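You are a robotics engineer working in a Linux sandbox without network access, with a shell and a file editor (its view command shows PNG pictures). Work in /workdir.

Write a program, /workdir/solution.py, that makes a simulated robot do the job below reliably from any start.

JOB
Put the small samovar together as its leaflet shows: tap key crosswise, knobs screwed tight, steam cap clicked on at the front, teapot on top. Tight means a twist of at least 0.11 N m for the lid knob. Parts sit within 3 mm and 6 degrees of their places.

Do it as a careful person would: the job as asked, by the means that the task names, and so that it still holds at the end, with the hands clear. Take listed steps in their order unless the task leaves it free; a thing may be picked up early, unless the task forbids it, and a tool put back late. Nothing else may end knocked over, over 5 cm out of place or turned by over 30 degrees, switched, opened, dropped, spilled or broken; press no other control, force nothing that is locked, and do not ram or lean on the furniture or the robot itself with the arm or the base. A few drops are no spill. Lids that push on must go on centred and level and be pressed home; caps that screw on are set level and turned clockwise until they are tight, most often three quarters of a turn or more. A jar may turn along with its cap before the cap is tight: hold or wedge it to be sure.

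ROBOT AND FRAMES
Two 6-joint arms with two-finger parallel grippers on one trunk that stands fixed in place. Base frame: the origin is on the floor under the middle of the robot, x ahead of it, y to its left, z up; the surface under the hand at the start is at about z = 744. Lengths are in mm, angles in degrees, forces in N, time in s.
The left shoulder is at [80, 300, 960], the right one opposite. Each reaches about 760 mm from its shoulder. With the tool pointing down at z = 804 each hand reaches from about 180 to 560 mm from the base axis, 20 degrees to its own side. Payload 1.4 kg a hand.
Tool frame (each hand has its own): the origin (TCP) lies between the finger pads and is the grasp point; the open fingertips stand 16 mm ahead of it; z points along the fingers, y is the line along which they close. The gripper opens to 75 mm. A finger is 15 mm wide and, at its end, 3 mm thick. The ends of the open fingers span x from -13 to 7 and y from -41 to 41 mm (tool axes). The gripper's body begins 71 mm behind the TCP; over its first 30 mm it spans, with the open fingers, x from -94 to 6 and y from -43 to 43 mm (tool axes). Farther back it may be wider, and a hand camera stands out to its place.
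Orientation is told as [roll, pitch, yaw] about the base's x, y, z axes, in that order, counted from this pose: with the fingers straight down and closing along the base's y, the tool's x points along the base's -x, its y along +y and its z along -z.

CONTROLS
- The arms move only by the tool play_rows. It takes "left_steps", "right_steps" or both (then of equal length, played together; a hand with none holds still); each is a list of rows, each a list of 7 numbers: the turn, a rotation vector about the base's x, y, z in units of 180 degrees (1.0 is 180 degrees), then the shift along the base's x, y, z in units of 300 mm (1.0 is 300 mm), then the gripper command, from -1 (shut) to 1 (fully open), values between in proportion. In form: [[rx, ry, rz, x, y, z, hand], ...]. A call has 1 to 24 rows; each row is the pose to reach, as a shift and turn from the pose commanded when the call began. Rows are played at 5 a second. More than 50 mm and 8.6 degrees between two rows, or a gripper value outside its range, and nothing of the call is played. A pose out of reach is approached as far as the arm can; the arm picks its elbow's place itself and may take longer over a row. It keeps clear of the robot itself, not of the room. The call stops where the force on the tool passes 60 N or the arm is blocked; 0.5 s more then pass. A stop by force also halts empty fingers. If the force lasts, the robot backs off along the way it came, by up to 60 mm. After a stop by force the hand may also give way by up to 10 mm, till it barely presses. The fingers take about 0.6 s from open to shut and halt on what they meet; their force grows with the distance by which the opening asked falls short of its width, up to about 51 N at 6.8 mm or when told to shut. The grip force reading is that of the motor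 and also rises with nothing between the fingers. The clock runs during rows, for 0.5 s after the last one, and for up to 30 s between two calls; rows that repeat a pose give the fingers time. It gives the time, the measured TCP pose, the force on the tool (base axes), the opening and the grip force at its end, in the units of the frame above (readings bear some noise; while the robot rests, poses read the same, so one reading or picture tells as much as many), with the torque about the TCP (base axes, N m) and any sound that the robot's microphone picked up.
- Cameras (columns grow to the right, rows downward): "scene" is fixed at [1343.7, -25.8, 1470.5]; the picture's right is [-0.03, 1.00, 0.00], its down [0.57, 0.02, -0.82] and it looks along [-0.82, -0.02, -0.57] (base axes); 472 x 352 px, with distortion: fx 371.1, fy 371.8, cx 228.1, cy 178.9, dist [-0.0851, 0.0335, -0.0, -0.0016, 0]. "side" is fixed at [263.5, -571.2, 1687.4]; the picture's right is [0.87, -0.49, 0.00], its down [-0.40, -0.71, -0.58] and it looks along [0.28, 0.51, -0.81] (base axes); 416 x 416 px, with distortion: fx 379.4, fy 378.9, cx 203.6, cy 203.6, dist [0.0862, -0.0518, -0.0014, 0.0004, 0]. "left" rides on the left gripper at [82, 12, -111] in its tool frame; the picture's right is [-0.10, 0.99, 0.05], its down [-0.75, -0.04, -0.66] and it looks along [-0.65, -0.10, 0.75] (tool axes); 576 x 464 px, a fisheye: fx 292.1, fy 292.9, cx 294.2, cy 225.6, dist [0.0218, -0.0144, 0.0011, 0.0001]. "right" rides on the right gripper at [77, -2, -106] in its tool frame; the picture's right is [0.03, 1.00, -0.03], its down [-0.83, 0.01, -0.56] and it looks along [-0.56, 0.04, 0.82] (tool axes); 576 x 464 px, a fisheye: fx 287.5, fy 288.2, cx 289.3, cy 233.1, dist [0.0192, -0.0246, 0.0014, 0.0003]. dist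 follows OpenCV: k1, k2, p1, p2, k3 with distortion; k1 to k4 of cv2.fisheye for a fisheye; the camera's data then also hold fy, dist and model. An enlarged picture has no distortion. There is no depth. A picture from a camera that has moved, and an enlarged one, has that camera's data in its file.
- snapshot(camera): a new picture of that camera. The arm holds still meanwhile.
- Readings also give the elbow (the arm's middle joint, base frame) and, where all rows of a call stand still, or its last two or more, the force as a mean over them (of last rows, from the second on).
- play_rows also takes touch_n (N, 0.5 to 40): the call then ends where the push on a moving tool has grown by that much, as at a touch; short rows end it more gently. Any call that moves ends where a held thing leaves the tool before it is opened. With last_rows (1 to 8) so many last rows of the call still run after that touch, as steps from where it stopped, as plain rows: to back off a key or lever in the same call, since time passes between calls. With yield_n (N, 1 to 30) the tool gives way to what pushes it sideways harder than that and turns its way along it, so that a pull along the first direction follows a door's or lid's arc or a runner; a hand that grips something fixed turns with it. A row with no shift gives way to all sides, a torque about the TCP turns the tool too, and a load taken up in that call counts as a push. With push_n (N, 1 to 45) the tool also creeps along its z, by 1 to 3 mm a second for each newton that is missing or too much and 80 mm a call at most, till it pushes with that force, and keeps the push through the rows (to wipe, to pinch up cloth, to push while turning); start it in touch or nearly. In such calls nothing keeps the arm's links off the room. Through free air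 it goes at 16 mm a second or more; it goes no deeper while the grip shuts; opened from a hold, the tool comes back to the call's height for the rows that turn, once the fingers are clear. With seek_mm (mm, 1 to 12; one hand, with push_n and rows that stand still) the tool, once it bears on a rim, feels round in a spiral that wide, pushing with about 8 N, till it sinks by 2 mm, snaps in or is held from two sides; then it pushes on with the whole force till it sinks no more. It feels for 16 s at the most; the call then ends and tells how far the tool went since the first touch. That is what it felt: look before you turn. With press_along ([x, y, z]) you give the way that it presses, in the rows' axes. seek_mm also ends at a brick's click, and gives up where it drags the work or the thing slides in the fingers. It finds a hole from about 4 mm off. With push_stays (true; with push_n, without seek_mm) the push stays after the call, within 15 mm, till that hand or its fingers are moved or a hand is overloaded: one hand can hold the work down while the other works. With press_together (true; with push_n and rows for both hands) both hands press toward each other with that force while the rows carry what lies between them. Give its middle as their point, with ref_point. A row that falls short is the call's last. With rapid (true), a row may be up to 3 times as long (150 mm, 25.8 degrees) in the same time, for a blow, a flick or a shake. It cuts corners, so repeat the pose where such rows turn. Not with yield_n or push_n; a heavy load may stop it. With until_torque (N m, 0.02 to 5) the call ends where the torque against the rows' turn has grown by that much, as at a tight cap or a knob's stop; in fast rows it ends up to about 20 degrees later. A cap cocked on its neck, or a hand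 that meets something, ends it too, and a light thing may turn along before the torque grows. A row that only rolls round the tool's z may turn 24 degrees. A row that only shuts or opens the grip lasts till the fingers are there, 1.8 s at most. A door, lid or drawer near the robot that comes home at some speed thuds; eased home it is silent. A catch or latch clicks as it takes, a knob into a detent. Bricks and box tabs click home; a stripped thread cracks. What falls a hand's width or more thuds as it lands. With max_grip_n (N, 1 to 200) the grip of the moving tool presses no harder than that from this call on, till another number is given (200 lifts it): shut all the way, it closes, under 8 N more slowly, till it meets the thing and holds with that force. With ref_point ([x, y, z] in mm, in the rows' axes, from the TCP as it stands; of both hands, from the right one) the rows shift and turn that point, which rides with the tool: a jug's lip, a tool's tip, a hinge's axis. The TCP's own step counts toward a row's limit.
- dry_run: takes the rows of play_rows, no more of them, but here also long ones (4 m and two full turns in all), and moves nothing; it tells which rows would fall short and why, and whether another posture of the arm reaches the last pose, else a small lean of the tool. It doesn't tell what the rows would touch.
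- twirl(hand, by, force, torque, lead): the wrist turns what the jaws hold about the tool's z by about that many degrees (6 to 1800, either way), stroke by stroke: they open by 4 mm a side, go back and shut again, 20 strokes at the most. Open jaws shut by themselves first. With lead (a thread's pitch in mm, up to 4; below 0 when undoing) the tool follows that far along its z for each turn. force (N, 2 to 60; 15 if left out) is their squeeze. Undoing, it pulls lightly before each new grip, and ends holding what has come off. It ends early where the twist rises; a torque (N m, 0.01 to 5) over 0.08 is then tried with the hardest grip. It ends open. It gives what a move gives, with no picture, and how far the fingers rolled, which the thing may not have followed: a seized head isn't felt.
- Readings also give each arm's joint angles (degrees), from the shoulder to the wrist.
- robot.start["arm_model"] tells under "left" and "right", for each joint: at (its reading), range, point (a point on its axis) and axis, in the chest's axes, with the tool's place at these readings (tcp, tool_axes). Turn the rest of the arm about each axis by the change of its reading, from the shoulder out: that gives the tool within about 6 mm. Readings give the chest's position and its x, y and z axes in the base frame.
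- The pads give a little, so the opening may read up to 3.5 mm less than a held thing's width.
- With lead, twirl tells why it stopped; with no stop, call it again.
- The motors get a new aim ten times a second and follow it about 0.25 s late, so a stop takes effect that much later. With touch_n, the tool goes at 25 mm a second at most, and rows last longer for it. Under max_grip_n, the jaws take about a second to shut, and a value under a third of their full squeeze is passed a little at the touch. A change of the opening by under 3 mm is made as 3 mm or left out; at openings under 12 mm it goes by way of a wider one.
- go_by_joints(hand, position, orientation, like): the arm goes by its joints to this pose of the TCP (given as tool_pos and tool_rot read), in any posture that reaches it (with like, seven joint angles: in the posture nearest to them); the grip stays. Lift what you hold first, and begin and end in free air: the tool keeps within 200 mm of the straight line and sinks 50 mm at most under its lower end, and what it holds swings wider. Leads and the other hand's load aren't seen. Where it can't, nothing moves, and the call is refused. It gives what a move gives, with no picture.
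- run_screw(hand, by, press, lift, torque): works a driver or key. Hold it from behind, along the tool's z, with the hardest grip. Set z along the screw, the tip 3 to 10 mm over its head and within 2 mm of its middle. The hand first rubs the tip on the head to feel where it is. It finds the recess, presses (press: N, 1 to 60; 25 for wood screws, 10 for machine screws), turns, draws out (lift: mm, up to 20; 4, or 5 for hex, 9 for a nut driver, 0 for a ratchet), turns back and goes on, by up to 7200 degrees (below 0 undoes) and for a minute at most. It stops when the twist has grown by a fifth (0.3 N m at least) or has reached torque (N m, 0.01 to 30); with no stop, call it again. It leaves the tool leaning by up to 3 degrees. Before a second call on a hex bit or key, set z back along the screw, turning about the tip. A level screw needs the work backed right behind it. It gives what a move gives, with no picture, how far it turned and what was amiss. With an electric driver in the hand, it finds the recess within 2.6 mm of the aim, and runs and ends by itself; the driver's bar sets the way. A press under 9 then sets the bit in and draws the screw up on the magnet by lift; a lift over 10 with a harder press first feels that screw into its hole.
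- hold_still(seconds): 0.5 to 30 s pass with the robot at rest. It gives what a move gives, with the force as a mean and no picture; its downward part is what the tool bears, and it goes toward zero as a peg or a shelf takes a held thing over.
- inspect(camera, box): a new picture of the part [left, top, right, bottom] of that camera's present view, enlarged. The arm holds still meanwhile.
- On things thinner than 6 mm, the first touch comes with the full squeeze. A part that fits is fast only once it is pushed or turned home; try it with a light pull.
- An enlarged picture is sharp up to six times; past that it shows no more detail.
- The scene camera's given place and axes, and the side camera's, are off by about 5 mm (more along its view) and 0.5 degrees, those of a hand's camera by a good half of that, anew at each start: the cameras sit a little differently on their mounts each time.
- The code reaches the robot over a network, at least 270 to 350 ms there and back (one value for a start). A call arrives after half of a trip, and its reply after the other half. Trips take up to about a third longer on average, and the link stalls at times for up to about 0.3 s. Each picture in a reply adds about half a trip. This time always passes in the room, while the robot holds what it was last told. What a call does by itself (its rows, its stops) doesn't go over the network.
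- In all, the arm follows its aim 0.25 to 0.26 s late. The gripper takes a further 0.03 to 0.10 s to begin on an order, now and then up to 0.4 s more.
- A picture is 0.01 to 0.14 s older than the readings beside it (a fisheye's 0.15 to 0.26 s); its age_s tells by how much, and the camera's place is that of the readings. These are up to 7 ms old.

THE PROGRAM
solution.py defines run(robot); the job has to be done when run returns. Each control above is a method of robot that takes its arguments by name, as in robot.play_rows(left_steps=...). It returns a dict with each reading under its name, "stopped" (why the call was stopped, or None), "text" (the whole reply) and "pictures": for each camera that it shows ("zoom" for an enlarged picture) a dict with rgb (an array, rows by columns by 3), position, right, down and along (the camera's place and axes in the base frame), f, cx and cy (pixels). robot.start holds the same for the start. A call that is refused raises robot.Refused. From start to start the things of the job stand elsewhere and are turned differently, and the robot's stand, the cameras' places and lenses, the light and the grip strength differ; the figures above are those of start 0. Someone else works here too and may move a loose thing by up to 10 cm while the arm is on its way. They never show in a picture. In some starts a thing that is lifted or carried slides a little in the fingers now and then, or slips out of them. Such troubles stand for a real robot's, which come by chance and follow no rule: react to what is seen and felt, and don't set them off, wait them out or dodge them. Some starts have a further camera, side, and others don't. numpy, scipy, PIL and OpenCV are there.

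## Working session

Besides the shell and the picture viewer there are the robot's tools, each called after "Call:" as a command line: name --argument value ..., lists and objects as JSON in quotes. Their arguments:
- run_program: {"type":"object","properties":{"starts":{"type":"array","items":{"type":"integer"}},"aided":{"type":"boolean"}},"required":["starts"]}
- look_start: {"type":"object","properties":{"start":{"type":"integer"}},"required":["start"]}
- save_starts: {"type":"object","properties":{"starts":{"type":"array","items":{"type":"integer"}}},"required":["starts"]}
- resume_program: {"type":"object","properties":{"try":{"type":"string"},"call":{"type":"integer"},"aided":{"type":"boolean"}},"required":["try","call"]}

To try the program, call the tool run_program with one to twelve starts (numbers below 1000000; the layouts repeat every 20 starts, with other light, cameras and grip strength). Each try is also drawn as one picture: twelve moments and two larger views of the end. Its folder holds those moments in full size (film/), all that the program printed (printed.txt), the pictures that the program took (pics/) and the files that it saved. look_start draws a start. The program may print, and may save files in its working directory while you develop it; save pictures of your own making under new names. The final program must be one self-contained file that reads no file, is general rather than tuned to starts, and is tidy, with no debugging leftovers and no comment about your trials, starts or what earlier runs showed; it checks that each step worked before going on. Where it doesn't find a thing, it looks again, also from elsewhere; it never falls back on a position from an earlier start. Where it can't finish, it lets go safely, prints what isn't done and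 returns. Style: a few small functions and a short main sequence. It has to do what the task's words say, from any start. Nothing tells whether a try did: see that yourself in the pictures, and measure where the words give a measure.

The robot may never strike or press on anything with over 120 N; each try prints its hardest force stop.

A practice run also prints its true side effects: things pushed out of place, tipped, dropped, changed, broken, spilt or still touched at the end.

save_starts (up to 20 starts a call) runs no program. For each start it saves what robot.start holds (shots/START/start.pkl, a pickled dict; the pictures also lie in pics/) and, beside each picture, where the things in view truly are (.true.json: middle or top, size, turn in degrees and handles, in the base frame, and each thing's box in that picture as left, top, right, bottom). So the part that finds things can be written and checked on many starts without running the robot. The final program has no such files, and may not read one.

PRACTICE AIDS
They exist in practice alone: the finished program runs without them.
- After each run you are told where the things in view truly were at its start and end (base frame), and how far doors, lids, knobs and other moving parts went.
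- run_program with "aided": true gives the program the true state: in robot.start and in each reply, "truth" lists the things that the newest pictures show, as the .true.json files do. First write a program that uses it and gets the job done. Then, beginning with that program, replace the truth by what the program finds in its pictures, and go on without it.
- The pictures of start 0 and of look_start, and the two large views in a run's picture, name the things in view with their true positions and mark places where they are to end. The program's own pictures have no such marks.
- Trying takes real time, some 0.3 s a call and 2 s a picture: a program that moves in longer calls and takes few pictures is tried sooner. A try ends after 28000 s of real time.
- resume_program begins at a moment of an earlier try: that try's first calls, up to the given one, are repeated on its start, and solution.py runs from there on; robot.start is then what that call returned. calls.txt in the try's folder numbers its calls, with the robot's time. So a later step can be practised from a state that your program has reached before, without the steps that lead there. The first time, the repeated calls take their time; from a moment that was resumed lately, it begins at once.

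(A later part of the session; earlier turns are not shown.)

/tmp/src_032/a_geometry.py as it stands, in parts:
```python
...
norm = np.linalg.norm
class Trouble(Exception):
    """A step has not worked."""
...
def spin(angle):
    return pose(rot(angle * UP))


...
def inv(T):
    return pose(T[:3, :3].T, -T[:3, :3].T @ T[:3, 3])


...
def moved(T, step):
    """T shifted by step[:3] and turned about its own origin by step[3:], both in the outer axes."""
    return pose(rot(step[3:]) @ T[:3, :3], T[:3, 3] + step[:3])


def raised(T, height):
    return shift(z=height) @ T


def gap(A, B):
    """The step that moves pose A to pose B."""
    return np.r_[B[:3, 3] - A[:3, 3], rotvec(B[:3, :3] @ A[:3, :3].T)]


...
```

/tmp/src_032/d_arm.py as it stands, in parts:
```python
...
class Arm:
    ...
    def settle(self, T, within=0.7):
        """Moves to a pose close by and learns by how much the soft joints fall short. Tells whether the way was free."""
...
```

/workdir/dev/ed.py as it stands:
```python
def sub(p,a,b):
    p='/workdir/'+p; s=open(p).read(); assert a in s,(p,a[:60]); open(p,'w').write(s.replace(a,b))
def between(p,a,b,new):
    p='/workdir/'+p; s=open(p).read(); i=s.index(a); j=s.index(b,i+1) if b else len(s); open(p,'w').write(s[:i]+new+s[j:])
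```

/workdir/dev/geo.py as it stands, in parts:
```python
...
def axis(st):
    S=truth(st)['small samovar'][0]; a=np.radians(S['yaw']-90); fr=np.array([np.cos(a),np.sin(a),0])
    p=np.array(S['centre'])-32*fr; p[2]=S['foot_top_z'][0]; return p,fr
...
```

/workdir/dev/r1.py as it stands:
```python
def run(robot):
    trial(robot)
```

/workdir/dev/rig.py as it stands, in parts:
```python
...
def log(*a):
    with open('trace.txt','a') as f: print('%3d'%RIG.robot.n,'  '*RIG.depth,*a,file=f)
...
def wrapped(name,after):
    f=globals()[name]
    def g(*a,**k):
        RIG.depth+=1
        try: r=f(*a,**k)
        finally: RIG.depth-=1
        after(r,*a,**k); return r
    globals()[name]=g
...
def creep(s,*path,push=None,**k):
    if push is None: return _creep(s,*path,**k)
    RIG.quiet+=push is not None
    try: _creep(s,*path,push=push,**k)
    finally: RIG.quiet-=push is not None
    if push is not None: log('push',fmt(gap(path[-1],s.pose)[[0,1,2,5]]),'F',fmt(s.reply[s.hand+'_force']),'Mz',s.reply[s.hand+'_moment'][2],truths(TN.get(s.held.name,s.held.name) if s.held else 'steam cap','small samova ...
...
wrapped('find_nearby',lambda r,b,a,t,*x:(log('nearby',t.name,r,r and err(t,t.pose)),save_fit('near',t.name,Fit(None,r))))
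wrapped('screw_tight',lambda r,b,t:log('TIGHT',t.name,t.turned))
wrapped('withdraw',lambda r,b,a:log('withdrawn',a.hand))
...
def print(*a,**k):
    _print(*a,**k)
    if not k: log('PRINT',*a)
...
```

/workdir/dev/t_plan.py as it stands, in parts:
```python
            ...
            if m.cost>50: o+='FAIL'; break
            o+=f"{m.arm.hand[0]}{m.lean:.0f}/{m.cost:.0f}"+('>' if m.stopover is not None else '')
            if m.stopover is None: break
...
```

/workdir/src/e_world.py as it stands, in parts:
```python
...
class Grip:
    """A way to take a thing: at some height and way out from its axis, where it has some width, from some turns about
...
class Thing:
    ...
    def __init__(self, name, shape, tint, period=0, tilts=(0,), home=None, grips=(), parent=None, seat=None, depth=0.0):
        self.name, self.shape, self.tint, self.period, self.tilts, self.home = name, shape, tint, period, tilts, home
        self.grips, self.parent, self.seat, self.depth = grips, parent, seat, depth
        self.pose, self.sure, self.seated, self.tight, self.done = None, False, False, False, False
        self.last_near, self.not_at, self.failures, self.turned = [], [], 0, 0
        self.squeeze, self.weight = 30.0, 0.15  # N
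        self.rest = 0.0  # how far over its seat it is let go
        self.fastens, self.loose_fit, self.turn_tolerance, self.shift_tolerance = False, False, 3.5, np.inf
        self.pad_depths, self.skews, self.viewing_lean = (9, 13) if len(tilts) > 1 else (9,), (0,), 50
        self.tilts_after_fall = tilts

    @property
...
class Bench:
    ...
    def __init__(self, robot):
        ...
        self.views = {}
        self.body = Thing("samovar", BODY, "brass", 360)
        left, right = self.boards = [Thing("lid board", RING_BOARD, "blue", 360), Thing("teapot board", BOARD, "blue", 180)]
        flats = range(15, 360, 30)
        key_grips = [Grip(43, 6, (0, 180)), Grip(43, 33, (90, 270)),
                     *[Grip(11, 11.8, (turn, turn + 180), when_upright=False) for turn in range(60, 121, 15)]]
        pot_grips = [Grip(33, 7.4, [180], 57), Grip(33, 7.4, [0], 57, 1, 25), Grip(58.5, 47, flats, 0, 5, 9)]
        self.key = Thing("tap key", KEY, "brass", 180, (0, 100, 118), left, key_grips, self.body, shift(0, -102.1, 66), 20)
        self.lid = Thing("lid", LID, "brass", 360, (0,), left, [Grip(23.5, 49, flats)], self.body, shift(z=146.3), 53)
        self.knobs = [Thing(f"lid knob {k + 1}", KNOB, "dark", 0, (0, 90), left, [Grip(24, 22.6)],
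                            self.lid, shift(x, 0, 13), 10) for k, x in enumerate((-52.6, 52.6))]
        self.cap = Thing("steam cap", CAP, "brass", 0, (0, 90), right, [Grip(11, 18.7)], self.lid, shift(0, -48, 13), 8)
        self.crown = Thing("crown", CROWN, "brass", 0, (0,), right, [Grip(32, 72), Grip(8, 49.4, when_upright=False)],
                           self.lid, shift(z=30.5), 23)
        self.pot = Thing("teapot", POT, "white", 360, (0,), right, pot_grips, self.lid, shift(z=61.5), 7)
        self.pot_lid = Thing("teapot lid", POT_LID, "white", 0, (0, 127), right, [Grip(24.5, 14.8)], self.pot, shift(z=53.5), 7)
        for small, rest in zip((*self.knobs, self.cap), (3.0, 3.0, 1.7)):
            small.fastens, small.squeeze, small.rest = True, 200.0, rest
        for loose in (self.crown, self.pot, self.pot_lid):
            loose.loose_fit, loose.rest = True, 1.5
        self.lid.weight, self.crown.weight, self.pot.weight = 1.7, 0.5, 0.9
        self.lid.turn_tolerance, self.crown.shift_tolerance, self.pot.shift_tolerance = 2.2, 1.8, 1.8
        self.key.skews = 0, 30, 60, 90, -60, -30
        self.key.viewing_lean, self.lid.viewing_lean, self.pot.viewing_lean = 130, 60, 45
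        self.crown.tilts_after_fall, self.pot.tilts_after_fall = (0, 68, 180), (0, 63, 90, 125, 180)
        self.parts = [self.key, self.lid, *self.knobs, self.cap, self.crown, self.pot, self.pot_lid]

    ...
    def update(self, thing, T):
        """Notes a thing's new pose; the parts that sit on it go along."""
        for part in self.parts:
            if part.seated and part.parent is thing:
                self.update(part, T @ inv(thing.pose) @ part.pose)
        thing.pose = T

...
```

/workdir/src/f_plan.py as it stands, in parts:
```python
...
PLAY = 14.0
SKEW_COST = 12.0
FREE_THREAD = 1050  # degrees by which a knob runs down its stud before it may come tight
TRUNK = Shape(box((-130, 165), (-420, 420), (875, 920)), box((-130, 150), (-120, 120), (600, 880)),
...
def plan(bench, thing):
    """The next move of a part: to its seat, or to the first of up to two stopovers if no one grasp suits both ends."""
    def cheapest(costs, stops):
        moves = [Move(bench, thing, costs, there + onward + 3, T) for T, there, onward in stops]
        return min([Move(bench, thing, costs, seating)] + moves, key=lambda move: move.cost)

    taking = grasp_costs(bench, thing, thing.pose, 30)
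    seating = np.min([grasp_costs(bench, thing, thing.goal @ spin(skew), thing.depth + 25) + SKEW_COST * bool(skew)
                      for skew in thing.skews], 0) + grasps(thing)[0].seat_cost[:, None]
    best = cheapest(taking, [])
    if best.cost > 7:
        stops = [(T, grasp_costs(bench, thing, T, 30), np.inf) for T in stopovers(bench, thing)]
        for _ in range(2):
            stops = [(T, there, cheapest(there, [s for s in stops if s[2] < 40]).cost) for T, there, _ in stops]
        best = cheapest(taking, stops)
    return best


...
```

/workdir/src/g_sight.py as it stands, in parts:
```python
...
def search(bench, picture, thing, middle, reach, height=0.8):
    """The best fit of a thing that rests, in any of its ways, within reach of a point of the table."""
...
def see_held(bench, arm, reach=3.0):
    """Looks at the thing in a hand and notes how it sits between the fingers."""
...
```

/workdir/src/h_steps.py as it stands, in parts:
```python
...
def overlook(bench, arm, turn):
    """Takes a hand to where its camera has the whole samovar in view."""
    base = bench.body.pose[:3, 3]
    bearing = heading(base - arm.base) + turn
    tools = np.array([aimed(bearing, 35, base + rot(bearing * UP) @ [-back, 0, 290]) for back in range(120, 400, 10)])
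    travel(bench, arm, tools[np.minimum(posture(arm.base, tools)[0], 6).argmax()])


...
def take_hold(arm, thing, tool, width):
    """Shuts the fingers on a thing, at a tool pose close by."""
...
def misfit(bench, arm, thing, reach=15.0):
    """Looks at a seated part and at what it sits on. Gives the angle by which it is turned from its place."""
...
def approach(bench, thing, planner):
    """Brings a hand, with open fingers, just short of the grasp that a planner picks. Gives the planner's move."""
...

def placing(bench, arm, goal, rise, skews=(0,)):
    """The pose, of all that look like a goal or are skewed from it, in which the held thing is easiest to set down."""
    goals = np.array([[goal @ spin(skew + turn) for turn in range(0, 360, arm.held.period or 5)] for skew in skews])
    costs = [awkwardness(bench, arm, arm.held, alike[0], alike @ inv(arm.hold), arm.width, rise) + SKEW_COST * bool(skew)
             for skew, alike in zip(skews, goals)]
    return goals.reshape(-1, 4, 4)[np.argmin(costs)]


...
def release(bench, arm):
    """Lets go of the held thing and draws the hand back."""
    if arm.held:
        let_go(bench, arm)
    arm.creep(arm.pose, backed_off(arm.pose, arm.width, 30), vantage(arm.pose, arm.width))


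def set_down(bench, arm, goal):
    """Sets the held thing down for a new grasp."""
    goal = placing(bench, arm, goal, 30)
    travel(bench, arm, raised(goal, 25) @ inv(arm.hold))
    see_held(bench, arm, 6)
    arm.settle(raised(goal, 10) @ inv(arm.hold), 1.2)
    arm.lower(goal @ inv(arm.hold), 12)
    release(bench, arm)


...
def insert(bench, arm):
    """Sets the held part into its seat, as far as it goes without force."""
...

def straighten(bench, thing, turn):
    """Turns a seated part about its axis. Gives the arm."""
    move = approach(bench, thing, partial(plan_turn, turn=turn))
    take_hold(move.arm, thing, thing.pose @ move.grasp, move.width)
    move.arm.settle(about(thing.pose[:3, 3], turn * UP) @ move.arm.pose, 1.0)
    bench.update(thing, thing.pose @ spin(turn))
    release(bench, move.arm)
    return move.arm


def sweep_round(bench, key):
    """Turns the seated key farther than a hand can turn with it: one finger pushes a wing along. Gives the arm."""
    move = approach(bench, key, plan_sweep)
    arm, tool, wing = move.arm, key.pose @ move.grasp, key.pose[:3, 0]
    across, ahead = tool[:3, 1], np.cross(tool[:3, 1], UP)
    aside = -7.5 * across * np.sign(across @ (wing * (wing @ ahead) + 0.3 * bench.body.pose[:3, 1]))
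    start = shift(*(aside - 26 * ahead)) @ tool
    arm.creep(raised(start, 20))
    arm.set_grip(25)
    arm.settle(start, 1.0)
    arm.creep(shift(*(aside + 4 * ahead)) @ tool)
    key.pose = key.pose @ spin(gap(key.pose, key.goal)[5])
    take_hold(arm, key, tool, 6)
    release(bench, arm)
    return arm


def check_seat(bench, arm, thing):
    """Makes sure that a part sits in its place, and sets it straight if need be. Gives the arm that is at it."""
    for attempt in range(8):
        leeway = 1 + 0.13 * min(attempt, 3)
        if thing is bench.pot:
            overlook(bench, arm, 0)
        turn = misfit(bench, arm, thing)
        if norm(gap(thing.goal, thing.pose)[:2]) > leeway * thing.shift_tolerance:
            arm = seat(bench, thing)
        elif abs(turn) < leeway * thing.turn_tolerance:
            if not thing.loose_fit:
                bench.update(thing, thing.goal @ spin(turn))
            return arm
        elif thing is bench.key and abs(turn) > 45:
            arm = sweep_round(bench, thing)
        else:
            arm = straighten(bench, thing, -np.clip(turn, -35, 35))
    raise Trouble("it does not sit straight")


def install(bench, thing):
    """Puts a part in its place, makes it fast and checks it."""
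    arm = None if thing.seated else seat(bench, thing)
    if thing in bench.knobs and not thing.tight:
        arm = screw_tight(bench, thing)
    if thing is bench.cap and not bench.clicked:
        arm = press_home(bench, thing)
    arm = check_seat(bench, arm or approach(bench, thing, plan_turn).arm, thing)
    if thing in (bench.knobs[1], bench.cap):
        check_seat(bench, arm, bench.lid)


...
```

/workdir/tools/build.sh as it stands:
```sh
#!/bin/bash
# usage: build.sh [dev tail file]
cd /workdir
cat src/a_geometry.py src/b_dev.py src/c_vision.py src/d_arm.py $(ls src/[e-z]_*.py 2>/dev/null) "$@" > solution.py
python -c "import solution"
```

```bash
cd /workdir && python - <<'E'
import sys; sys.path.insert(0,'dev')
from ed import *
W,P,G,H='src/e_world.py','src/f_plan.py','src/g_sight.py','src/h_steps.py'
sub(W,'Grip(23.5, 49','Grip(24, 49')
sub(W,'''        self.pad_depths, self.skews, self.viewing_lean = (9, 13) if len(tilts) > 1 else (9,), (0,), 50
        self.tilts_after_fall = tilts
''','''        self.pad_depths, self.viewing_lean, self.tilts_after_fall = (9, 13) if len(tilts) > 1 else (9,), 50, tilts
        self.skews = {0: 0}  # the turns with which it may be set into its seat, to be straightened there, and their costs
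''')
sub(W,'''        self.key.skews = 0, 30, 60, 90, -60, -30
''','''        for skew in (30, 60, 90, -60, -30):
            self.key.skews[skew], self.pot.skews[skew], self.pot.skews[-skew] = 12, 3 + abs(skew) / 30, 3 + abs(skew) / 30
''')
sub(P,'SKEW_COST = 12.0\n','')
sub(P,'''thing.depth + 25) + SKEW_COST * bool(skew)
                      for skew in thing.skews], 0)''','''thing.depth + 25) + cost
                      for skew, cost in thing.skews.items()], 0)''')
sub(H,'def placing(bench, arm, goal, rise, skews=(0,)):','def placing(bench, arm, goal, rise, skews):')
sub(H,'''arm.width, rise) + SKEW_COST * bool(skew)
             for skew, alike in zip(skews, goals)]''','''arm.width, rise) + cost
             for cost, alike in zip(skews.values(), goals)]''')
sub(H,'goal = placing(bench, arm, goal, 30)','goal = placing(bench, arm, goal, 30, {0: 0})')
between(H,'def straighten','def sweep_round','''def straighten(bench, thing, turn):
    """Turns a seated part about its axis. One that fits loosely is raised a little for that, and centred. Gives the arm."""
    step = np.r_[gap(thing.pose, thing.goal)[:2] * thing.loose_fit, 0, 0, 0, turn]
    move = approach(bench, thing, partial(plan_turn, turn=turn))
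    arm, start = move.arm, raised(thing.pose, thing.rest)
    take_hold(arm, thing, thing.pose @ move.grasp, move.width)
    if thing.loose_fit:
        see_held(bench, arm)
    path = [moved(start, share * step) @ inv(arm.hold) for share in np.linspace(0, 1, 8)]
    arm.creep(*path)
    arm.settle(path[-1], 0.7 if thing.loose_fit else 1.0)
    bench.update(thing, moved(thing.pose, step))
    release(bench, arm)
    return arm


''')
between(H,'def check_seat','def install','''def check_seat(bench, arm, thing):
    """Makes sure that a part sits in its place, and sets it straight if need be. Gives the arm that is at it."""
    leeway = 1.0
    for _ in range(9):
        if thing is bench.pot:
            overlook(bench, arm, 0)
        turn = misfit(bench, arm, thing)
        if max(abs(turn) / thing.turn_tolerance, norm(gap(thing.goal, thing.pose)[:2]) / thing.shift_tolerance) < leeway:
            if not thing.loose_fit:
                bench.update(thing, thing.goal @ spin(turn))
            return arm
        leeway = min(leeway + 0.15 * (abs(turn) < 15), 1.45)
        far_off = thing is bench.key and abs(turn) > 45
        arm = sweep_round(bench, thing) if far_off else straighten(bench, thing, -np.clip(turn, -35, 35))
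    raise Trouble("it does not sit straight")


''')
sub('dev/t_plan.py',"{m.lean:.0f}/{m.cost:.0f}","{m.lean:.0f}{'n'*(m.width==47)}/{m.cost:.0f}".replace("'n'*(m.width==47)","'n'*int(m.width==47)"))
sub('dev/rig.py',"wrapped('screw_tight'","wrapped('straighten',lambda r,b,t,a:log('STRAIGHTENED',t.name,'%.1f'%a))\nwrapped('screw_tight'")
E
tools/build.sh && (python dev/t_plan.py 0 > /tmp/p0.txt 2>&1 & python dev/t_plan.py 1 > /tmp/p1.txt 2>&1; wait; cat /tmp/p0.txt /tmp/p1.txt | sed 's/p key.* lid:\(.*\) nob 1.*crown/\1 /; s/t lid.*//')
```

```text
0 l40/15>l50/6 :r45/5 eapot:r55/4 
2 l45/17>r50/7 :r35/5 eapot:r40/5 
4 r15/3 :r25/5 eapot:r5/11>r30/5 
6 l20/4 :r25/5 eapot:r5/11>r35/5 
8 l0/12>r50/6 :r25/5 eapot:r10/11>r40/5 
10 l20/13>l40/6 :r45/5 eapot:l45/6 
12 r40/6 :r25/5 eapot:r25/6 
14 l40/6 :r25/5 eapot:r10/5>r45/1 
16 l25/14>l40/6 :r25/5 eapot:r5/7>r30/1 
18 l40/6 :r30/5 eapot:r5/4>r35/1 
1 l20/4 :r35/5 eapot:r45/7 
3 l25/5 :r50/5 eapot:r55/3 
5 l50/25>l40/15>r50/6 :r30/5 eapot:r50/3 
7 l25/4 :r25/5 eapot:r30/5 
9 l25/5 :r25/5 eapot:r20/8 
11 r50/7 :r30/5 eapot:r5/9>r50/3 
13 l20/5 :r40/7 eapot:r45/1 
15 l-30/9 :r40/5 eapot:r15/11>r35/5 
17 l30/5 :r30/5 eapot:r0/12>r30/6 
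19 l40/15>r50/7 :r40/5 eapot:r35/5 
```

```bash
cd /workdir && tools/build.sh dev/rig.py dev/r1.py
```

```text
(no output)
```

Call:
run_program --starts '[61,62,64,71,74,80,85,87,88,89,92,93]' --aided true

```text
start 61: the program ran to its end; ended at 1231 s after 464 calls; force stops 0; side effects: none; picture: runs/033_start61/film.png
truly, at the start (base frame, mm): small samovar middle [479.0, 29.0, 839.0], turned 84.0 degrees; tap key middle [389.0, 163.0, 756.0], turned 32.0 degrees; small samovar lid middle [517.0, 345.0, 764.0], turned 98.0 degrees; samovar crown middle [589.0, -146.0, 767.0], turned -173.0 degrees; spotted teapot middle [533.0, -260.0, 778.0], turned -140.0 degrees; spotted teapot lid middle [429.0, -231.0, 763.0], turned 178.0 degrees; lid knob middle [295.0, 301.0, 759.0], turned 114.0 degrees; lid knob middle [315.0, 277.0, 759.0], turned 37.0 degrees; steam cap middle [443.0, -164.0, 757.0], turned -134.0 degrees; teapot board middle [539.0, -211.0, 745.0], turned -80.0 degrees; samovar lid board middle [405.0, 286.0, 754.0], turned -69.0 degrees; orange t-shirt middle [674.0, -487.0, 771.0], its own corners (two of the hem, then the upper outer ends) [[698.0, -563.0, 740.0], [672.0, -495.0, 740.0], [758.0, -415.0, 740.0], [613.0, -559.0, 740.0]], the middle of its top edge [675.0, -401.0, 744.0], 21% lying open
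truly, at the end (base frame, mm): small samovar middle [481.0, 36.0, 839.0], turned 89.0 degrees; tap key middle [551.0, 34.0, 834.0], turned -90.0 degrees; small samovar lid middle [450.0, 37.0, 900.0], turned 72.0 degrees; samovar crown middle [589.0, -146.0, 767.0], turned -173.0 degrees; spotted teapot middle [533.0, -260.0, 778.0], turned -140.0 degrees; spotted teapot lid middle [429.0, -231.0, 763.0], turned 178.0 degrees; lid knob middle [295.0, 302.0, 760.0], turned 114.0 degrees; lid knob middle [434.0, -14.0, 916.0], turned 145.0 degrees; steam cap middle [443.0, -164.0, 757.0], turned -134.0 degrees
lid knob 1: the fingers have missed it
lid knob 2: no grasp is in reach
lid knob 2: it is not where it was
lid knob 2: it is not where it was
lid knob 2: it is not where it was
lid knob 2: enough
Giving up enough
Not done: lid knob 2, steam cap, crown, teapot, teapot lid

start 62: the program ran to its end; ended at 2293 s after 833 calls; force stops 0; side effects: none; picture: runs/033_start62/film.png
truly, at the start (base frame, mm): small samovar middle [538.0, -183.0, 837.0], turned -94.0 degrees; tap key middle [432.0, 33.0, 776.0], turned -173.0 degrees; small samovar lid middle [601.0, 60.0, 762.0], turned 92.0 degrees; samovar crown middle [558.0, -480.0, 765.0], turned 6.0 degrees; spotted teapot middle [431.0, -441.0, 776.0], turned -127.0 degrees; spotted teapot lid middle [508.0, -549.0, 761.0], turned -64.0 degrees; lid knob middle [431.0, 145.0, 764.0], turned -124.0 degrees; lid knob middle [403.0, 108.0, 764.0], turned 156.0 degrees; steam cap middle [433.0, -336.0, 756.0], turned -106.0 degrees; teapot board middle [473.0, -452.0, 743.0], turned -129.0 degrees; samovar lid board middle [524.0, 75.0, 752.0], turned -99.0 degrees; orange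 t-shirt middle [470.0, -739.0, 769.0], its own corners (two of the hem, then the upper outer ends) [[464.0, -818.0, 739.0], [465.0, -746.0, 739.0], [574.0, -703.0, 739.0], [387.0, -783.0, 739.0]], the middle of its top edge [504.0, -659.0, 742.0], 21% lying open
truly, at the end (base frame, mm): small samovar middle [509.0, -108.0, 837.0], turned -169.0 degrees; tap key middle [496.0, -39.0, 832.0], turned 10.0 degrees; small samovar lid middle [516.0, -140.0, 899.0], turned -170.0 degrees; samovar crown middle [515.0, -139.0, 934.0], turned 44.0 degrees; spotted teapot middle [516.0, -140.0, 975.0], turned -170.0 degrees; spotted teapot lid middle [516.0, -140.0, 1013.0], turned -14.0 degrees; lid knob middle [568.0, -130.0, 914.0], turned 91.0 degrees; lid knob middle [464.0, -149.0, 914.0], turned -168.0 degrees; steam cap middle [507.0, -92.0, 906.0], turned -143.0 degrees; orange t-shirt middle [470.0, -739.0, 769.0], its own corners (two of the hem, then the upper outer ends) [[464.0, -818.0, 739.0], [465.0, -746.0, 739.0], [574.0, -703.0, 739.0], [387.0, -783.0, 739.0]], the middle of its top edge [504.0, -659.0, 742.0], 21% lying open
lid knob 1: the lid is not where it was
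The samovar is put together.

start 64: the program ran to its end; ended at 1469 s after 565 calls; force stops 0; side effects: none; picture: runs/033_start64/film.png
truly, at the start (base frame, mm): small samovar middle [412.0, -231.0, 832.0], turned -101.0 degrees; tap key middle [315.0, 17.0, 772.0], turned -110.0 degrees; small samovar lid middle [461.0, 8.0, 758.0], turned -74.0 degrees; samovar crown middle [395.0, -426.0, 761.0], turned -163.0 degrees; spotted teapot middle [237.0, -468.0, 772.0], turned -39.0 degrees; spotted teapot lid middle [337.0, -542.0, 757.0], turned -96.0 degrees; lid knob middle [341.0, 126.0, 753.0], turned -49.0 degrees; lid knob middle [308.0, 65.0, 753.0], turned 78.0 degrees; steam cap middle [193.0, -379.0, 751.0], turned -151.0 degrees; teapot board middle [272.0, -463.0, 739.0], turned -109.0 degrees; samovar lid board middle [412.0, 47.0, 748.0], turned -106.0 degrees; samovar leaflet middle [652.0, -494.0, 866.0], turned -112.0 degrees
truly, at the end (base frame, mm): small samovar middle [411.0, -221.0, 832.0], turned -99.0 degrees; tap key middle [343.0, -211.0, 828.0], turned -102.0 degrees; small samovar lid middle [443.0, -225.0, 894.0], turned -133.0 degrees; samovar crown middle [395.0, -426.0, 761.0], turned -163.0 degrees; spotted teapot middle [237.0, -468.0, 772.0], turned -39.0 degrees; spotted teapot lid middle [337.0, -542.0, 757.0], turned -96.0 degrees; lid knob middle [407.0, -264.0, 910.0], turned -44.0 degrees; lid knob middle [479.0, -186.0, 910.0], turned 108.0 degrees; steam cap middle [394.0, -217.0, 901.0], turned -45.0 degrees; orange t-shirt middle [294.0, -772.0, 760.0], its own corners (two of the hem, then the upper outer ends) [[258.0, -835.0, 734.0], [270.0, -765.0, 734.0], [382.0, -735.0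, 734.0], [186.0, -791.0, 734.0]], the middle of its top edge [318.0, -680.0, 738.0], 22% lying open; teapot board middle [272.0, -463.0, 739.0], turned -109.0 degrees
steam cap: it is not to be seen on its seat
steam cap: it is not to be seen on its seat
steam cap: it is not where it was
steam cap: it is not where it was
steam cap: enough
Giving up enough
Not done: steam cap, crown, teapot, teapot lid

start 71: the program ran to its end; ended at 1863 s after 715 calls; force stops 0; side effects: none; picture: runs/033_start71/film.png
truly, at the start (base frame, mm): small samovar middle [499.0, -144.0, 843.0], turned -106.0 degrees; tap key middle [377.0, 41.0, 781.0], turned 44.0 degrees; small samovar lid middle [544.0, 117.0, 768.0], turned -157.0 degrees; samovar crown middle [494.0, -345.0, 771.0], turned -59.0 degrees; spotted teapot middle [410.0, -407.0, 782.0], turned -92.0 degrees; spotted teapot lid middle [539.0, -448.0, 767.0], turned 148.0 degrees; lid knob middle [370.0, 199.0, 770.0], turned 131.0 degrees; lid knob middle [386.0, 136.0, 770.0], turned 93.0 degrees; steam cap middle [355.0, -326.0, 762.0], turned 34.0 degrees; samovar lid board middle [462.0, 102.0, 758.0], turned -103.0 degrees; teapot board middle [435.0, -395.0, 749.0], turned -86.0 degrees
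truly, at the end (base frame, mm): small samovar middle [512.0, -138.0, 843.0], turned -119.0 degrees; tap key middle [451.0, -104.0, 838.0], turned 61.0 degrees; small samovar lid middle [541.0, -155.0, 904.0], turned -119.0 degrees; samovar crown middle [541.0, -155.0, 939.0], turned -25.0 degrees; spotted teapot middle [539.0, -155.0, 981.0], turned -119.0 degrees; spotted teapot lid middle [540.0, -155.0, 1019.0], turned -176.0 degrees; lid knob middle [515.0, -201.0, 920.0], turned 65.0 degrees; lid knob middle [566.0, -108.0, 920.0], turned 69.0 degrees; steam cap middle [498.0, -131.0, 912.0], turned 49.0 degrees; orange t-shirt middle [516.0, -670.0, 775.0], its own corners (two of the hem, then the upper outer ends) [[520.0, -749.0, 745.0], [512.0, -677.0, 745.0], [616.0, -622.0, 744.0], [439.0, -724.0, 744.0]], the middle of its top edge [540.0, -587.0, 748.0], 21% lying open; teapot board middle [435.0, -395.0, 749.0], turned -86.0 degrees
teapot: it has slipped out of the fingers
The samovar is put together.

start 74: the program ran to its end; ended at 1982 s after 803 calls; force stops 1, the hardest at 60 N; side effects: none; picture: runs/033_start74/film.png
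truly, at the start (base frame, mm): small samovar middle [388.0, -85.0, 835.0], turned -98.0 degrees; tap key middle [297.0, 127.0, 774.0], turned 140.0 degrees; small samovar lid middle [453.0, 208.0, 761.0], turned -144.0 degrees; samovar crown middle [494.0, -296.0, 764.0], turned 6.0 degrees; spotted teapot middle [377.0, -339.0, 775.0], turned 174.0 degrees; spotted teapot lid middle [490.0, -439.0, 760.0], turned -6.0 degrees; lid knob middle [287.0, 247.0, 762.0], turned -36.0 degrees; lid knob middle [295.0, 173.0, 762.0], turned -72.0 degrees; steam cap middle [279.0, -309.0, 754.0], turned 153.0 degrees; samovar lid board middle [376.0, 189.0, 751.0], turned -85.0 degrees; teapot board middle [373.0, -370.0, 742.0], turned -85.0 degrees
truly, at the end (base frame, mm): small samovar middle [390.0, -81.0, 835.0], turned -105.0 degrees; tap key middle [323.0, -63.0, 830.0], turned 79.0 degrees; small samovar lid middle [420.0, -88.0, 897.0], turned -104.0 degrees; samovar crown middle [420.0, -89.0, 932.0], turned 35.0 degrees; spotted teapot middle [420.0, -88.0, 974.0], turned -103.0 degrees; spotted teapot lid middle [420.0, -88.0, 1012.0], turned 44.0 degrees; lid knob middle [407.0, -140.0, 912.0], turned -84.0 degrees; lid knob middle [433.0, -37.0, 912.0], turned -92.0 degrees; steam cap middle [373.0, -76.0, 904.0], turned -127.0 degrees; orange t-shirt middle [439.0, -641.0, 767.0], its own corners (two of the hem, then the upper outer ends) [[443.0, -720.0, 737.0], [435.0, -647.0, 737.0], [539.0, -593.0, 737.0], [362.0, -694.0, 737.0]], the middle of its top edge [463.0, -557.0, 741.0], 21% lying open; teapot board middle [373.0, -370.0, 742.0], turned -85.0 degrees
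lid knob 1: it is not to be seen from close by
lid knob 2: the right arm has stopped short: stopped in row 9 (right hand): the force on the tool passed its limit at 60 N (the readings are from after the stop); the commanded pose is now the measured one
teapot: it has slipped out of the fingers
The samovar is put together.

start 80: the program ran to its end; ended at 218 s after 107 calls; force stops 0; side effects: none; picture: runs/033_start80/film.png
truly, at the start (base frame, mm): small samovar middle [527.0, -11.0, 843.0], turned -101.0 degrees; tap key middle [468.0, 226.0, 781.0], turned -64.0 degrees; small samovar lid middle [633.0, 226.0, 769.0], turned 46.0 degrees; samovar crown middle [596.0, -220.0, 772.0], turned 166.0 degrees; spotted teapot middle [445.0, -308.0, 783.0], turned 128.0 degrees; spotted teapot lid middle [536.0, -271.0, 768.0], turned 12.0 degrees; lid knob middle [537.0, 381.0, 764.0], turned 166.0 degrees; lid knob middle [503.0, 326.0, 764.0], turned 84.0 degrees; steam cap middle [367.0, -210.0, 762.0], turned 10.0 degrees; teapot board middle [466.0, -268.0, 750.0], turned -94.0 degrees; samovar lid board middle [570.0, 275.0, 759.0], turned -109.0 degrees; orange t-shirt middle [518.0, -563.0, 775.0], its own corners (two of the hem, then the upper outer ends) [[512.0, -642.0, 745.0], [514.0, -569.0, 745.0], [623.0, -529.0, 745.0], [434.0, -606.0, 745.0]], the middle of its top edge [553.0, -483.0, 749.0], 21% lying open
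truly, at the end (base frame, mm): small samovar middle [604.0, 2.0, 843.0], turned -100.0 degrees; tap key middle [536.0, 14.0, 838.0], turned -100.0 degrees; small samovar lid middle [633.0, 226.0, 769.0], turned 46.0 degrees; samovar crown middle [596.0, -220.0, 772.0], turned 166.0 degrees; spotted teapot middle [445.0, -308.0, 783.0], turned 128.0 degrees; spotted teapot lid middle [536.0, -271.0, 768.0], turned 12.0 degrees; lid knob middle [536.0, 379.0, 764.0], turned -105.0 degrees; lid knob middle [505.0, 325.0, 764.0], turned -5.0 degrees; steam cap middle [367.0, -210.0, 762.0], turned 10.0 degrees; orange t-shirt middle [518.0, -563.0, 775.0], its own corners (two of the hem, then the upper outer ends) [[512.0, -642.0, 745.0], [514.0, -569.0, 745.0], [623.0, -529.0, 745.0], [434.0, -606.0, 745.0]], the middle of its top edge [553.0, -483.0, 749.0], 21% lying open
lid: no grasp is in reach
lid: no grasp is in reach
lid: no grasp is in reach
lid: no grasp is in reach
lid: enough
Giving up enough
Not done: lid, lid knob 1, lid knob 2, steam cap, crown, teapot, teapot lid

start 85: the program ran to its end; ended at 2135 s after 814 calls; force stops 0; side effects: none; picture: runs/033_start85/film.png
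truly, at the start (base frame, mm): small samovar middle [511.0, -179.0, 837.0], turned -110.0 degrees; tap key middle [424.0, 63.0, 775.0], turned 172.0 degrees; small samovar lid middle [613.0, 40.0, 762.0], turned 92.0 degrees; samovar crown middle [545.0, -407.0, 765.0], turned 28.0 degrees; spotted teapot middle [452.0, -474.0, 776.0], turned -153.0 degrees; spotted teapot lid middle [602.0, -491.0, 761.0], turned -68.0 degrees; lid knob middle [450.0, 208.0, 763.0], turned 65.0 degrees; lid knob middle [435.0, 174.0, 763.0], turned 28.0 degrees; steam cap middle [371.0, -385.0, 755.0], turned -57.0 degrees; teapot board middle [479.0, -432.0, 743.0], turned -91.0 degrees; samovar lid board middle [531.0, 103.0, 752.0], turned -116.0 degrees
truly, at the end (base frame, mm): small samovar middle [515.0, -181.0, 837.0], turned -117.0 degrees; tap key middle [453.0, -150.0, 832.0], turned 63.0 degrees; small samovar lid middle [544.0, -195.0, 898.0], turned -116.0 degrees; samovar crown middle [543.0, -195.0, 933.0], turned 60.0 degrees; spotted teapot middle [545.0, -195.0, 975.0], turned -116.0 degrees; spotted teapot lid middle [544.0, -195.0, 1013.0], turned -37.0 degrees; lid knob middle [520.0, -243.0, 914.0], turned 25.0 degrees; lid knob middle [567.0, -148.0, 914.0], turned 6.0 degrees; steam cap middle [501.0, -174.0, 906.0], turned -16.0 degrees; orange t-shirt middle [509.0, -732.0, 769.0], its own corners (two of the hem, then the upper outer ends) [[505.0, -811.0, 738.0], [505.0, -738.0, 738.0], [613.0, -694.0, 738.0], [427.0, -777.0, 738.0]], the middle of its top edge [541.0, -651.0, 742.0], 21% lying open
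lid: it has slipped out of the fingers
The samovar is put together.

start 87: the program ran to its end; ended at 1669 s after 630 calls; force stops 0; side effects: none; picture: runs/033_start87/film.png
truly, at the start (base frame, mm): small samovar middle [367.0, -39.0, 843.0], turned -79.0 degrees; tap key middle [324.0, 175.0, 781.0], turned 24.0 degrees; small samovar lid middle [478.0, 247.0, 768.0], turned -15.0 degrees; samovar crown middle [479.0, -227.0, 771.0], turned -111.0 degrees; spotted teapot middle [355.0, -268.0, 782.0], turned -103.0 degrees; spotted teapot lid middle [498.0, -299.0, 767.0], turned -90.0 degrees; lid knob middle [329.0, 312.0, 764.0], turned -44.0 degrees; lid knob middle [308.0, 262.0, 770.0], turned 151.0 degrees; steam cap middle [317.0, -190.0, 762.0], turned 83.0 degrees; teapot board middle [389.0, -263.0, 749.0], turned -89.0 degrees; orange t-shirt middle [453.0, -548.0, 775.0], its own corners (two of the hem, then the upper outer ends) [[460.0, -627.0, 745.0], [450.0, -556.0, 744.0], [551.0, -497.0, 744.0], [378.0, -605.0, 744.0]], the middle of its top edge [474.0, -464.0, 748.0], 21% lying open; samovar leaflet middle [728.0, -192.0, 876.0], turned -102.0 degrees; samovar lid board middle [393.0, 258.0, 758.0], turned -89.0 degrees
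truly, at the end (base frame, mm): small samovar middle [413.0, 50.0, 843.0], turned -82.0 degrees; tap key middle [344.0, 40.0, 838.0], turned -83.0 degrees; small samovar lid middle [444.0, 55.0, 904.0], turned -84.0 degrees; samovar crown middle [445.0, 55.0, 939.0], turned -59.0 degrees; spotted teapot middle [445.0, 54.0, 981.0], turned -84.0 degrees; spotted teapot lid middle [445.0, 55.0, 1019.0], turned -50.0 degrees; lid knob middle [439.0, 107.0, 920.0], turned 158.0 degrees; lid knob middle [450.0, 2.0, 920.0], turned 123.0 degrees; steam cap middle [397.0, 49.0, 912.0], turned 96.0 degrees; orange t-shirt middle [453.0, -548.0, 775.0], its own corners (two of the hem, then the upper outer ends) [[460.0, -627.0, 745.0], [450.0, -556.0, 744.0], [551.0, -497.0, 744.0], [378.0, -605.0, 744.0]], the middle of its top edge [474.0, -464.0, 748.0], 21% lying open
tap key: the samovar is not where it was
The samovar is put together.

start 88: the program ran to its end; ended at 3004 s after 1183 calls; force stops 1, the hardest at 60 N; side effects: none; picture: runs/033_start88/film.png
truly, at the start (base frame, mm): small samovar middle [459.0, -144.0, 830.0], turned -79.0 degrees; tap key middle [332.0, 97.0, 768.0], turned 34.0 degrees; small samovar lid middle [500.0, 194.0, 755.0], turned 166.0 degrees; samovar crown middle [500.0, -348.0, 758.0], turned -93.0 degrees; spotted teapot middle [376.0, -357.0, 769.0], turned 16.0 degrees; spotted teapot lid middle [497.0, -424.0, 754.0], turned 83.0 degrees; lid knob middle [364.0, 253.0, 757.0], turned 129.0 degrees; lid knob middle [352.0, 187.0, 751.0], turned 11.0 degrees; steam cap middle [328.0, -279.0, 749.0], turned -76.0 degrees; teapot board middle [379.0, -358.0, 736.0], turned -107.0 degrees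; samovar lid board middle [439.0, 178.0, 745.0], turned -94.0 degrees
truly, at the end (base frame, mm): small samovar middle [486.0, -102.0, 830.0], turned -171.0 degrees; tap key middle [475.0, -33.0, 825.0], turned 179.0 degrees; small samovar lid middle [491.0, -134.0, 891.0], turned -170.0 degrees; samovar crown middle [490.0, -134.0, 926.0], turned -59.0 degrees; spotted teapot middle [489.0, -136.0, 968.0], turned -171.0 degrees; spotted teapot lid middle [489.0, -136.0, 1006.0], turned 122.0 degrees; lid knob middle [543.0, -125.0, 907.0], turned -2.0 degrees; lid knob middle [439.0, -142.0, 907.0], turned -153.0 degrees; steam cap middle [483.0, -86.0, 899.0], turned -151.0 degrees; orange t-shirt middle [410.0, -655.0, 762.0], its own corners (two of the hem, then the upper outer ends) [[406.0, -734.0, 732.0], [405.0, -662.0, 732.0], [514.0, -618.0, 731.0], [327.0, -701.0, 731.0]], the middle of its top edge [442.0, -575.0, 735.0], 21% lying open; teapot board middle [379.0, -358.0, 736.0], turned -107.0 degrees
lid knob 2: the right arm has stopped short: stopped in row 11 (right hand): the force on the tool passed its limit at 60 N (the readings are from after the stop); the commanded pose is now the measured one
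steam cap: it does not sit straight
The samovar is put together.

start 89: the program ran to its end; ended at 1401 s after 513 calls; force stops 0; side effects: none; picture: runs/033_start89/film.png
truly, at the start (base frame, mm): small samovar middle [391.0, -86.0, 830.0], turned 90.0 degrees; tap key middle [325.0, 96.0, 768.0], turned 100.0 degrees; small samovar lid middle [503.0, 169.0, 755.0], turned 69.0 degrees; samovar crown middle [404.0, -325.0, 758.0], turned -111.0 degrees; spotted teapot middle [276.0, -352.0, 769.0], turned -111.0 degrees; spotted teapot lid middle [396.0, -402.0, 754.0], turned -123.0 degrees; lid knob middle [348.0, 232.0, 751.0], turned -57.0 degrees; lid knob middle [334.0, 192.0, 757.0], turned -90.0 degrees; steam cap middle [221.0, -250.0, 749.0], turned 23.0 degrees; samovar lid board middle [424.0, 161.0, 745.0], turned -103.0 degrees; teapot board middle [296.0, -349.0, 736.0], turned -103.0 degrees
truly, at the end (base frame, mm): small samovar middle [409.0, -77.0, 830.0], turned 83.0 degrees; tap key middle [477.0, -86.0, 825.0], turned 86.0 degrees; small samovar lid middle [378.0, -73.0, 891.0], turned 82.0 degrees; samovar crown middle [404.0, -325.0, 758.0], turned -111.0 degrees; spotted teapot middle [276.0, -352.0, 769.0], turned -111.0 degrees; spotted teapot lid middle [396.0, -402.0, 754.0], turned -123.0 degrees; lid knob middle [385.0, -21.0, 907.0], turned 144.0 degrees; lid knob middle [371.0, -126.0, 907.0], turned -127.0 degrees; steam cap middle [221.0, -250.0, 749.0], turned 23.0 degrees; orange t-shirt middle [300.0, -628.0, 762.0], its own corners (two of the hem, then the upper outer ends) [[287.0, -706.0, 732.0], [294.0, -634.0, 732.0], [407.0, -602.0, 731.0], [213.0, -664.0, 731.0]], the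 middle of its top edge [340.0, -551.0, 735.0], 21% lying open; teapot board middle [296.0, -349.0, 736.0], turned -103.0 degrees
steam cap: the right arm has stopped short: stopped in row 5 (right hand): the arm was blocked (forearm on something outside); the commanded pose is now the measured one
steam cap: the right arm has stopped short: stopped in row 4 (right hand): the arm was blocked; the commanded pose is now the measured one
steam cap: the fingers have met something
steam cap: the right arm has stopped short: stopped in row 15 (right hand): the arm was blocked (forearm on something outside); the commanded pose is now the measured one
steam cap: enough
Giving up enough
Not done: steam cap, crown, teapot, teapot lid

start 92: the program ran to its end; ended at 2151 s after 824 calls; force stops 0; side effects: none; picture: runs/033_start92/film.png
truly, at the start (base frame, mm): small samovar middle [466.0, -224.0, 839.0], turned -90.0 degrees; tap key middle [402.0, -57.0, 778.0], turned 59.0 degrees; small samovar lid middle [615.0, -53.0, 765.0], turned -166.0 degrees; samovar crown middle [558.0, -496.0, 768.0], turned 74.0 degrees; spotted teapot middle [419.0, -495.0, 779.0], turned -122.0 degrees; spotted teapot lid middle [487.0, -427.0, 764.0], turned 154.0 degrees; lid knob middle [428.0, 78.0, 760.0], turned 80.0 degrees; lid knob middle [454.0, 11.0, 766.0], turned -121.0 degrees; steam cap middle [387.0, -374.0, 758.0], turned 58.0 degrees; teapot board middle [435.0, -479.0, 746.0], turned -129.0 degrees
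truly, at the end (base frame, mm): small samovar middle [466.0, -208.0, 839.0], turned -126.0 degrees; tap key middle [410.0, -167.0, 835.0], turned 39.0 degrees; small samovar lid middle [492.0, -226.0, 901.0], turned -127.0 degrees; samovar crown middle [493.0, -227.0, 936.0], turned 103.0 degrees; spotted teapot middle [492.0, -228.0, 978.0], turned -126.0 degrees; spotted teapot lid middle [493.0, -227.0, 1016.0], turned -178.0 degrees; lid knob middle [524.0, -184.0, 917.0], turned 76.0 degrees; lid knob middle [461.0, -269.0, 917.0], turned -147.0 degrees; steam cap middle [454.0, -198.0, 909.0], turned 71.0 degrees; orange t-shirt middle [404.0, -754.0, 772.0], its own corners (two of the hem, then the upper outer ends) [[391.0, -832.0, 741.0], [399.0, -760.0, 741.0], [511.0, -727.0, 741.0], [317.0, -790.0, 741.0]], the middle of its top edge [444.0, -677.0, 745.0], 21% lying open; teapot board middle [435.0, -479.0, 746.0], turned -129.0 degrees
The samovar is put together.

start 93: the program ran to its end; ended at 1877 s after 722 calls; force stops 0; side effects: none; picture: runs/033_start93/film.png
truly, at the start (base frame, mm): small samovar middle [402.0, 95.0, 843.0], turned -97.0 degrees; tap key middle [300.0, 275.0, 781.0], turned 84.0 degrees; small samovar lid middle [496.0, 378.0, 768.0], turned 166.0 degrees; samovar crown middle [496.0, -115.0, 771.0], turned 99.0 degrees; spotted teapot middle [427.0, -165.0, 782.0], turned 143.0 degrees; spotted teapot lid middle [525.0, -187.0, 767.0], turned -113.0 degrees; lid knob middle [288.0, 442.0, 764.0], turned -171.0 degrees; lid knob middle [294.0, 359.0, 764.0], turned -154.0 degrees; steam cap middle [343.0, -96.0, 762.0], turned 175.0 degrees; teapot board middle [436.0, -153.0,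 749.0], turned -82.0 degrees; orange t-shirt middle [522.0, -428.0, 775.0], its own corners (two of the hem, then the upper outer ends) [[535.0, -506.0, 745.0], [519.0, -435.0, 745.0], [615.0, -368.0, 744.0], [452.0, -491.0, 744.0]], the middle of its top edge [536.0, -342.0, 748.0], 21% lying open; samovar lid board middle [374.0, 373.0, 758.0], turned -79.0 degrees; samovar leaflet middle [755.0, -75.0, 876.0], turned -78.0 degrees
truly, at the end (base frame, mm): small samovar middle [402.0, 95.0, 843.0], turned -97.0 degrees; tap key middle [333.0, 104.0, 838.0], turned 82.0 degrees; small samovar lid middle [434.0, 92.0, 904.0], turned -98.0 degrees; samovar crown middle [434.0, 92.0, 939.0], turned 88.0 degrees; spotted teapot middle [434.0, 93.0, 981.0], turned -98.0 degrees; spotted teapot lid middle [433.0, 93.0, 1019.0], turned -76.0 degrees; lid knob middle [426.0, 39.0, 920.0], turned -150.0 degrees; lid knob middle [442.0, 144.0, 920.0], turned 167.0 degrees; steam cap middle [387.0, 99.0, 912.0], turned -137.0 degrees; samovar lid board middle [374.0, 373.0, 758.0], turned -79.0 degrees; orange t-shirt middle [522.0, -428.0, 775.0], its own corners (two of the hem, then the upper outer ends) [[535.0, -506.0, 745.0], [519.0, -435.0, 745.0], [615.0, -368.0, 744.0], [452.0, -491.0, 744.0]], the middle of its top edge [536.0, -342.0, 748.0], 21% lying open
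steam cap: it has not clicked on
steam cap: it has not clicked on
The samovar is put together.
```

```bash
cd /workdir && cat > tools/tight2.py <<'E'
import re,glob,sys
for f in sorted(glob.glob(f'/workdir/runs/{sys.argv[1]}*/trace.txt')):
    o=''; plan=''
    for l in open(f):
        m=re.search(r'plan_strokes lid (knob \d \w)\w+ lean (\S+) cost (\S+) (\d+)',l)
        if m: plan='%s L%s c%s s%s'%m.groups()
        m=re.match(r'\s*(\d+)\s+push \[(.*?)\] F \[(.*?)\] Mz (\S+) .*\| .* y(\S+) t\d+ \| .* y(\S+) t',l)
        if m and float(m[3].split()[2])>12:
            if not o: y0=int(m[5]); o=f'@{m[1]}'
            o+=' %d'%round(100*float(m[4]))+('(%d)'%((y0-int(m[5])+180)%360-180) if abs(y0-int(m[5]))>1 else '')
        if 'TIGHT' in l or 'PRINT lid knob' in l: print(f.split('/')[3][-2:],plan,o[:330],l.split()[-1]); o=''
E
python tools/tight2.py 033
```

```text
61   it
61 knob 1 r L20 c9.2 s60 @360 3 0 0 6 14(3) 10(4) 15(7) 17(9) 19(12) 1106
61 knob 1 r L20 c9.2 s60  reach
61 knob 1 r L20 c9.2 s60  was
61 knob 1 r L20 c9.2 s60  was
61 knob 1 r L20 c9.2 s60  was
61 knob 1 r L20 c9.2 s60  enough
62 knob 1 r L30 c20.8 s40 @308 1 9 9(2) 0(7) 10(11) 9(14) 5(23) 13(30) 1(35) 7(42) 10(50) 10(57) 6(65) 11(73) 8(80) 14(88) 12(92) 15(96) 11(100) 7(108) 11(116) 15(123) 16(127) 9(130) 15(134) 18(136) 1226
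62 knob 1 r L30 c20.8 s40  was
62 knob 2 r L25 c11.5 s60 @556 3 8 11 12(4) 16(8) 14(12) 15(16) 17(20) 1098
64 knob 1 r L15 c6.7 s90 @265 2 7 8 13 43(2) 1086
64 knob 2 r L15 c5.4 s90 @427 -1 8 3 0 47 1090
71 knob 1 r L30 c20.0 s40 @274 8 7 26(4) 1074
71 knob 2 r L20 c8.4 s60 @413 -4 -4 0 3 9 8 18(6) 18(10) 19(13) 1114
74   by
74 knob 1 r L15 c10.0 s60 @352 7 8 22 17 1078
74 knob 2 r L15 c5.0 s90 @484 1 4 1 9 17(3) 19(5) 19(6) 1098
74 knob 2 r L15 c5.0 s90  one
85 knob 1 r L30 c19.9 s40 @435 6 6 26 1074
85 knob 2 r L20 c7.2 s60 @582 1 1 1 6 7 21(4) 28(8) 1102
87 knob 1 l L20 c7.3 s60 @242 4 2 7 23(3) 18(6) 1086
87 knob 2 r L25 c12.0 s60 @407 6 7 7 12 3 37(4) 1094
88 knob 1 r L20 c10.5 s60 @321 5 6 11 6 3(5) 19(13) 14(16) 21(20) 1106
88 knob 2 r L20 c6.3 s90 @467 0 3 0 0 9 9 11(5) 11(10) 16(15) 22(18) 1126
88 knob 2 r L20 c6.3 s90  one
89 knob 1 r L15 c4.4 s90 @237 -2 -3 0 7 11 7 13 18(2) 25(4) 1114
89 knob 2 l L20 c7.0 s60 @381 10 9 10 15 27(2) 1086
92 knob 1 r L20 c11.9 s60 @345 1 9 2 3 9(6) 11(14) 16(20) 16(22) 14(22) 7(22) 4(22) 18(17) 13(19) 11(20) 9(20) 7(20) 7(21) 29(24) 1158
92 knob 2 r L20 c5.6 s90 @497 1 -4 6 3 4 8 16(2) 15(5) 20(8) 1114
93 knob 1 l L20 c7.2 s90 @235 8 6 2 19(2) 15(4) 17(4) 1090
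93 knob 2 l L20 c9.2 s60 @377 -1 -1 8 6 4 27(3) 1098
```

```bash
cd /workdir && cat tools/wound.py; python tools/wound.py 033
```

```text
import sys,glob,re,numpy as np
for d in sorted(sum((glob.glob('/workdir/runs/%s*/trace.txt'%r.replace('_','_start')) for r in sys.argv[1:]),[])):
    first=None; seq=[]
    for l in open(d):
        m=re.search(r'push \[.*?\] F \[(.*?)\] Mz (\S+) .*? y(-?\d+) t\d+ \| .*? y(-?\d+) t\d+ \| .*? y(-?\d+) t',l)
        if m: rel=int(m[3])-int(m[4]); seq.append((rel,float(m[2])))
        if re.search('knob . seated',l): first=rel; seq=[]
        if 'TIGHT' in l: print(d.split('start')[1].split('/')[0],' '.join('%d:%d'%((first-r+180)%360-180,100*t) for r,t in seq[-7:]))
61 -7:0 0:6 1:14 2:10 1:15 2:17 2:19
62 -1:7 -2:11 -1:15 -2:16 -1:9 -2:15 -1:18
62 -14:8 -7:11 -2:12 -3:16 -2:14 -2:15 -2:17
64 -94:2 -34:1 -26:2 -19:7 -11:8 -3:13 -4:43
64 -124:0 -34:3 -26:-1 -18:8 -10:3 -3:0 1:47
71 100:0 -169:7 -77:1 -20:0 -11:8 -3:7 -1:26
71 -21:0 -13:3 -6:9 2:8 2:18 2:18 2:19
74 -171:2 -81:-5 -24:2 -15:7 -7:8 0:22 0:17
74 -26:1 -18:4 -11:1 -3:9 1:17 1:19 1:19
85 -174:3 -115:0 -53:0 -24:5 -16:6 -8:6 -3:26
85 -32:1 -24:1 -16:1 -8:6 0:7 2:21 2:28
87 -117:-1 -26:5 -19:4 -11:2 -4:7 0:23 1:18
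87 -36:1 -28:6 -21:7 -12:7 -5:12 -2:3 1:37
88 -21:6 -13:11 -5:6 -3:3 -4:19 -3:14 -3:21
88 -15:0 -8:9 0:9 1:11 2:11 2:16 1:22
89 -23:0 -17:7 -12:11 -6:7 -1:13 0:18 -1:25
89 -121:-1 -29:4 -24:10 -18:9 -11:10 -5:15 -5:27
92 -2:18 -2:13 -2:11 -2:9 -2:7 -2:7 -2:28
92 -26:6 -19:3 -11:4 -5:8 1:16 1:15 1:20
93 -26:-3 -19:8 -11:6 -3:2 0:19 0:15 0:17
93 -38:2 -31:-1 -23:-1 -15:8 -8:6 0:4 2:27
```

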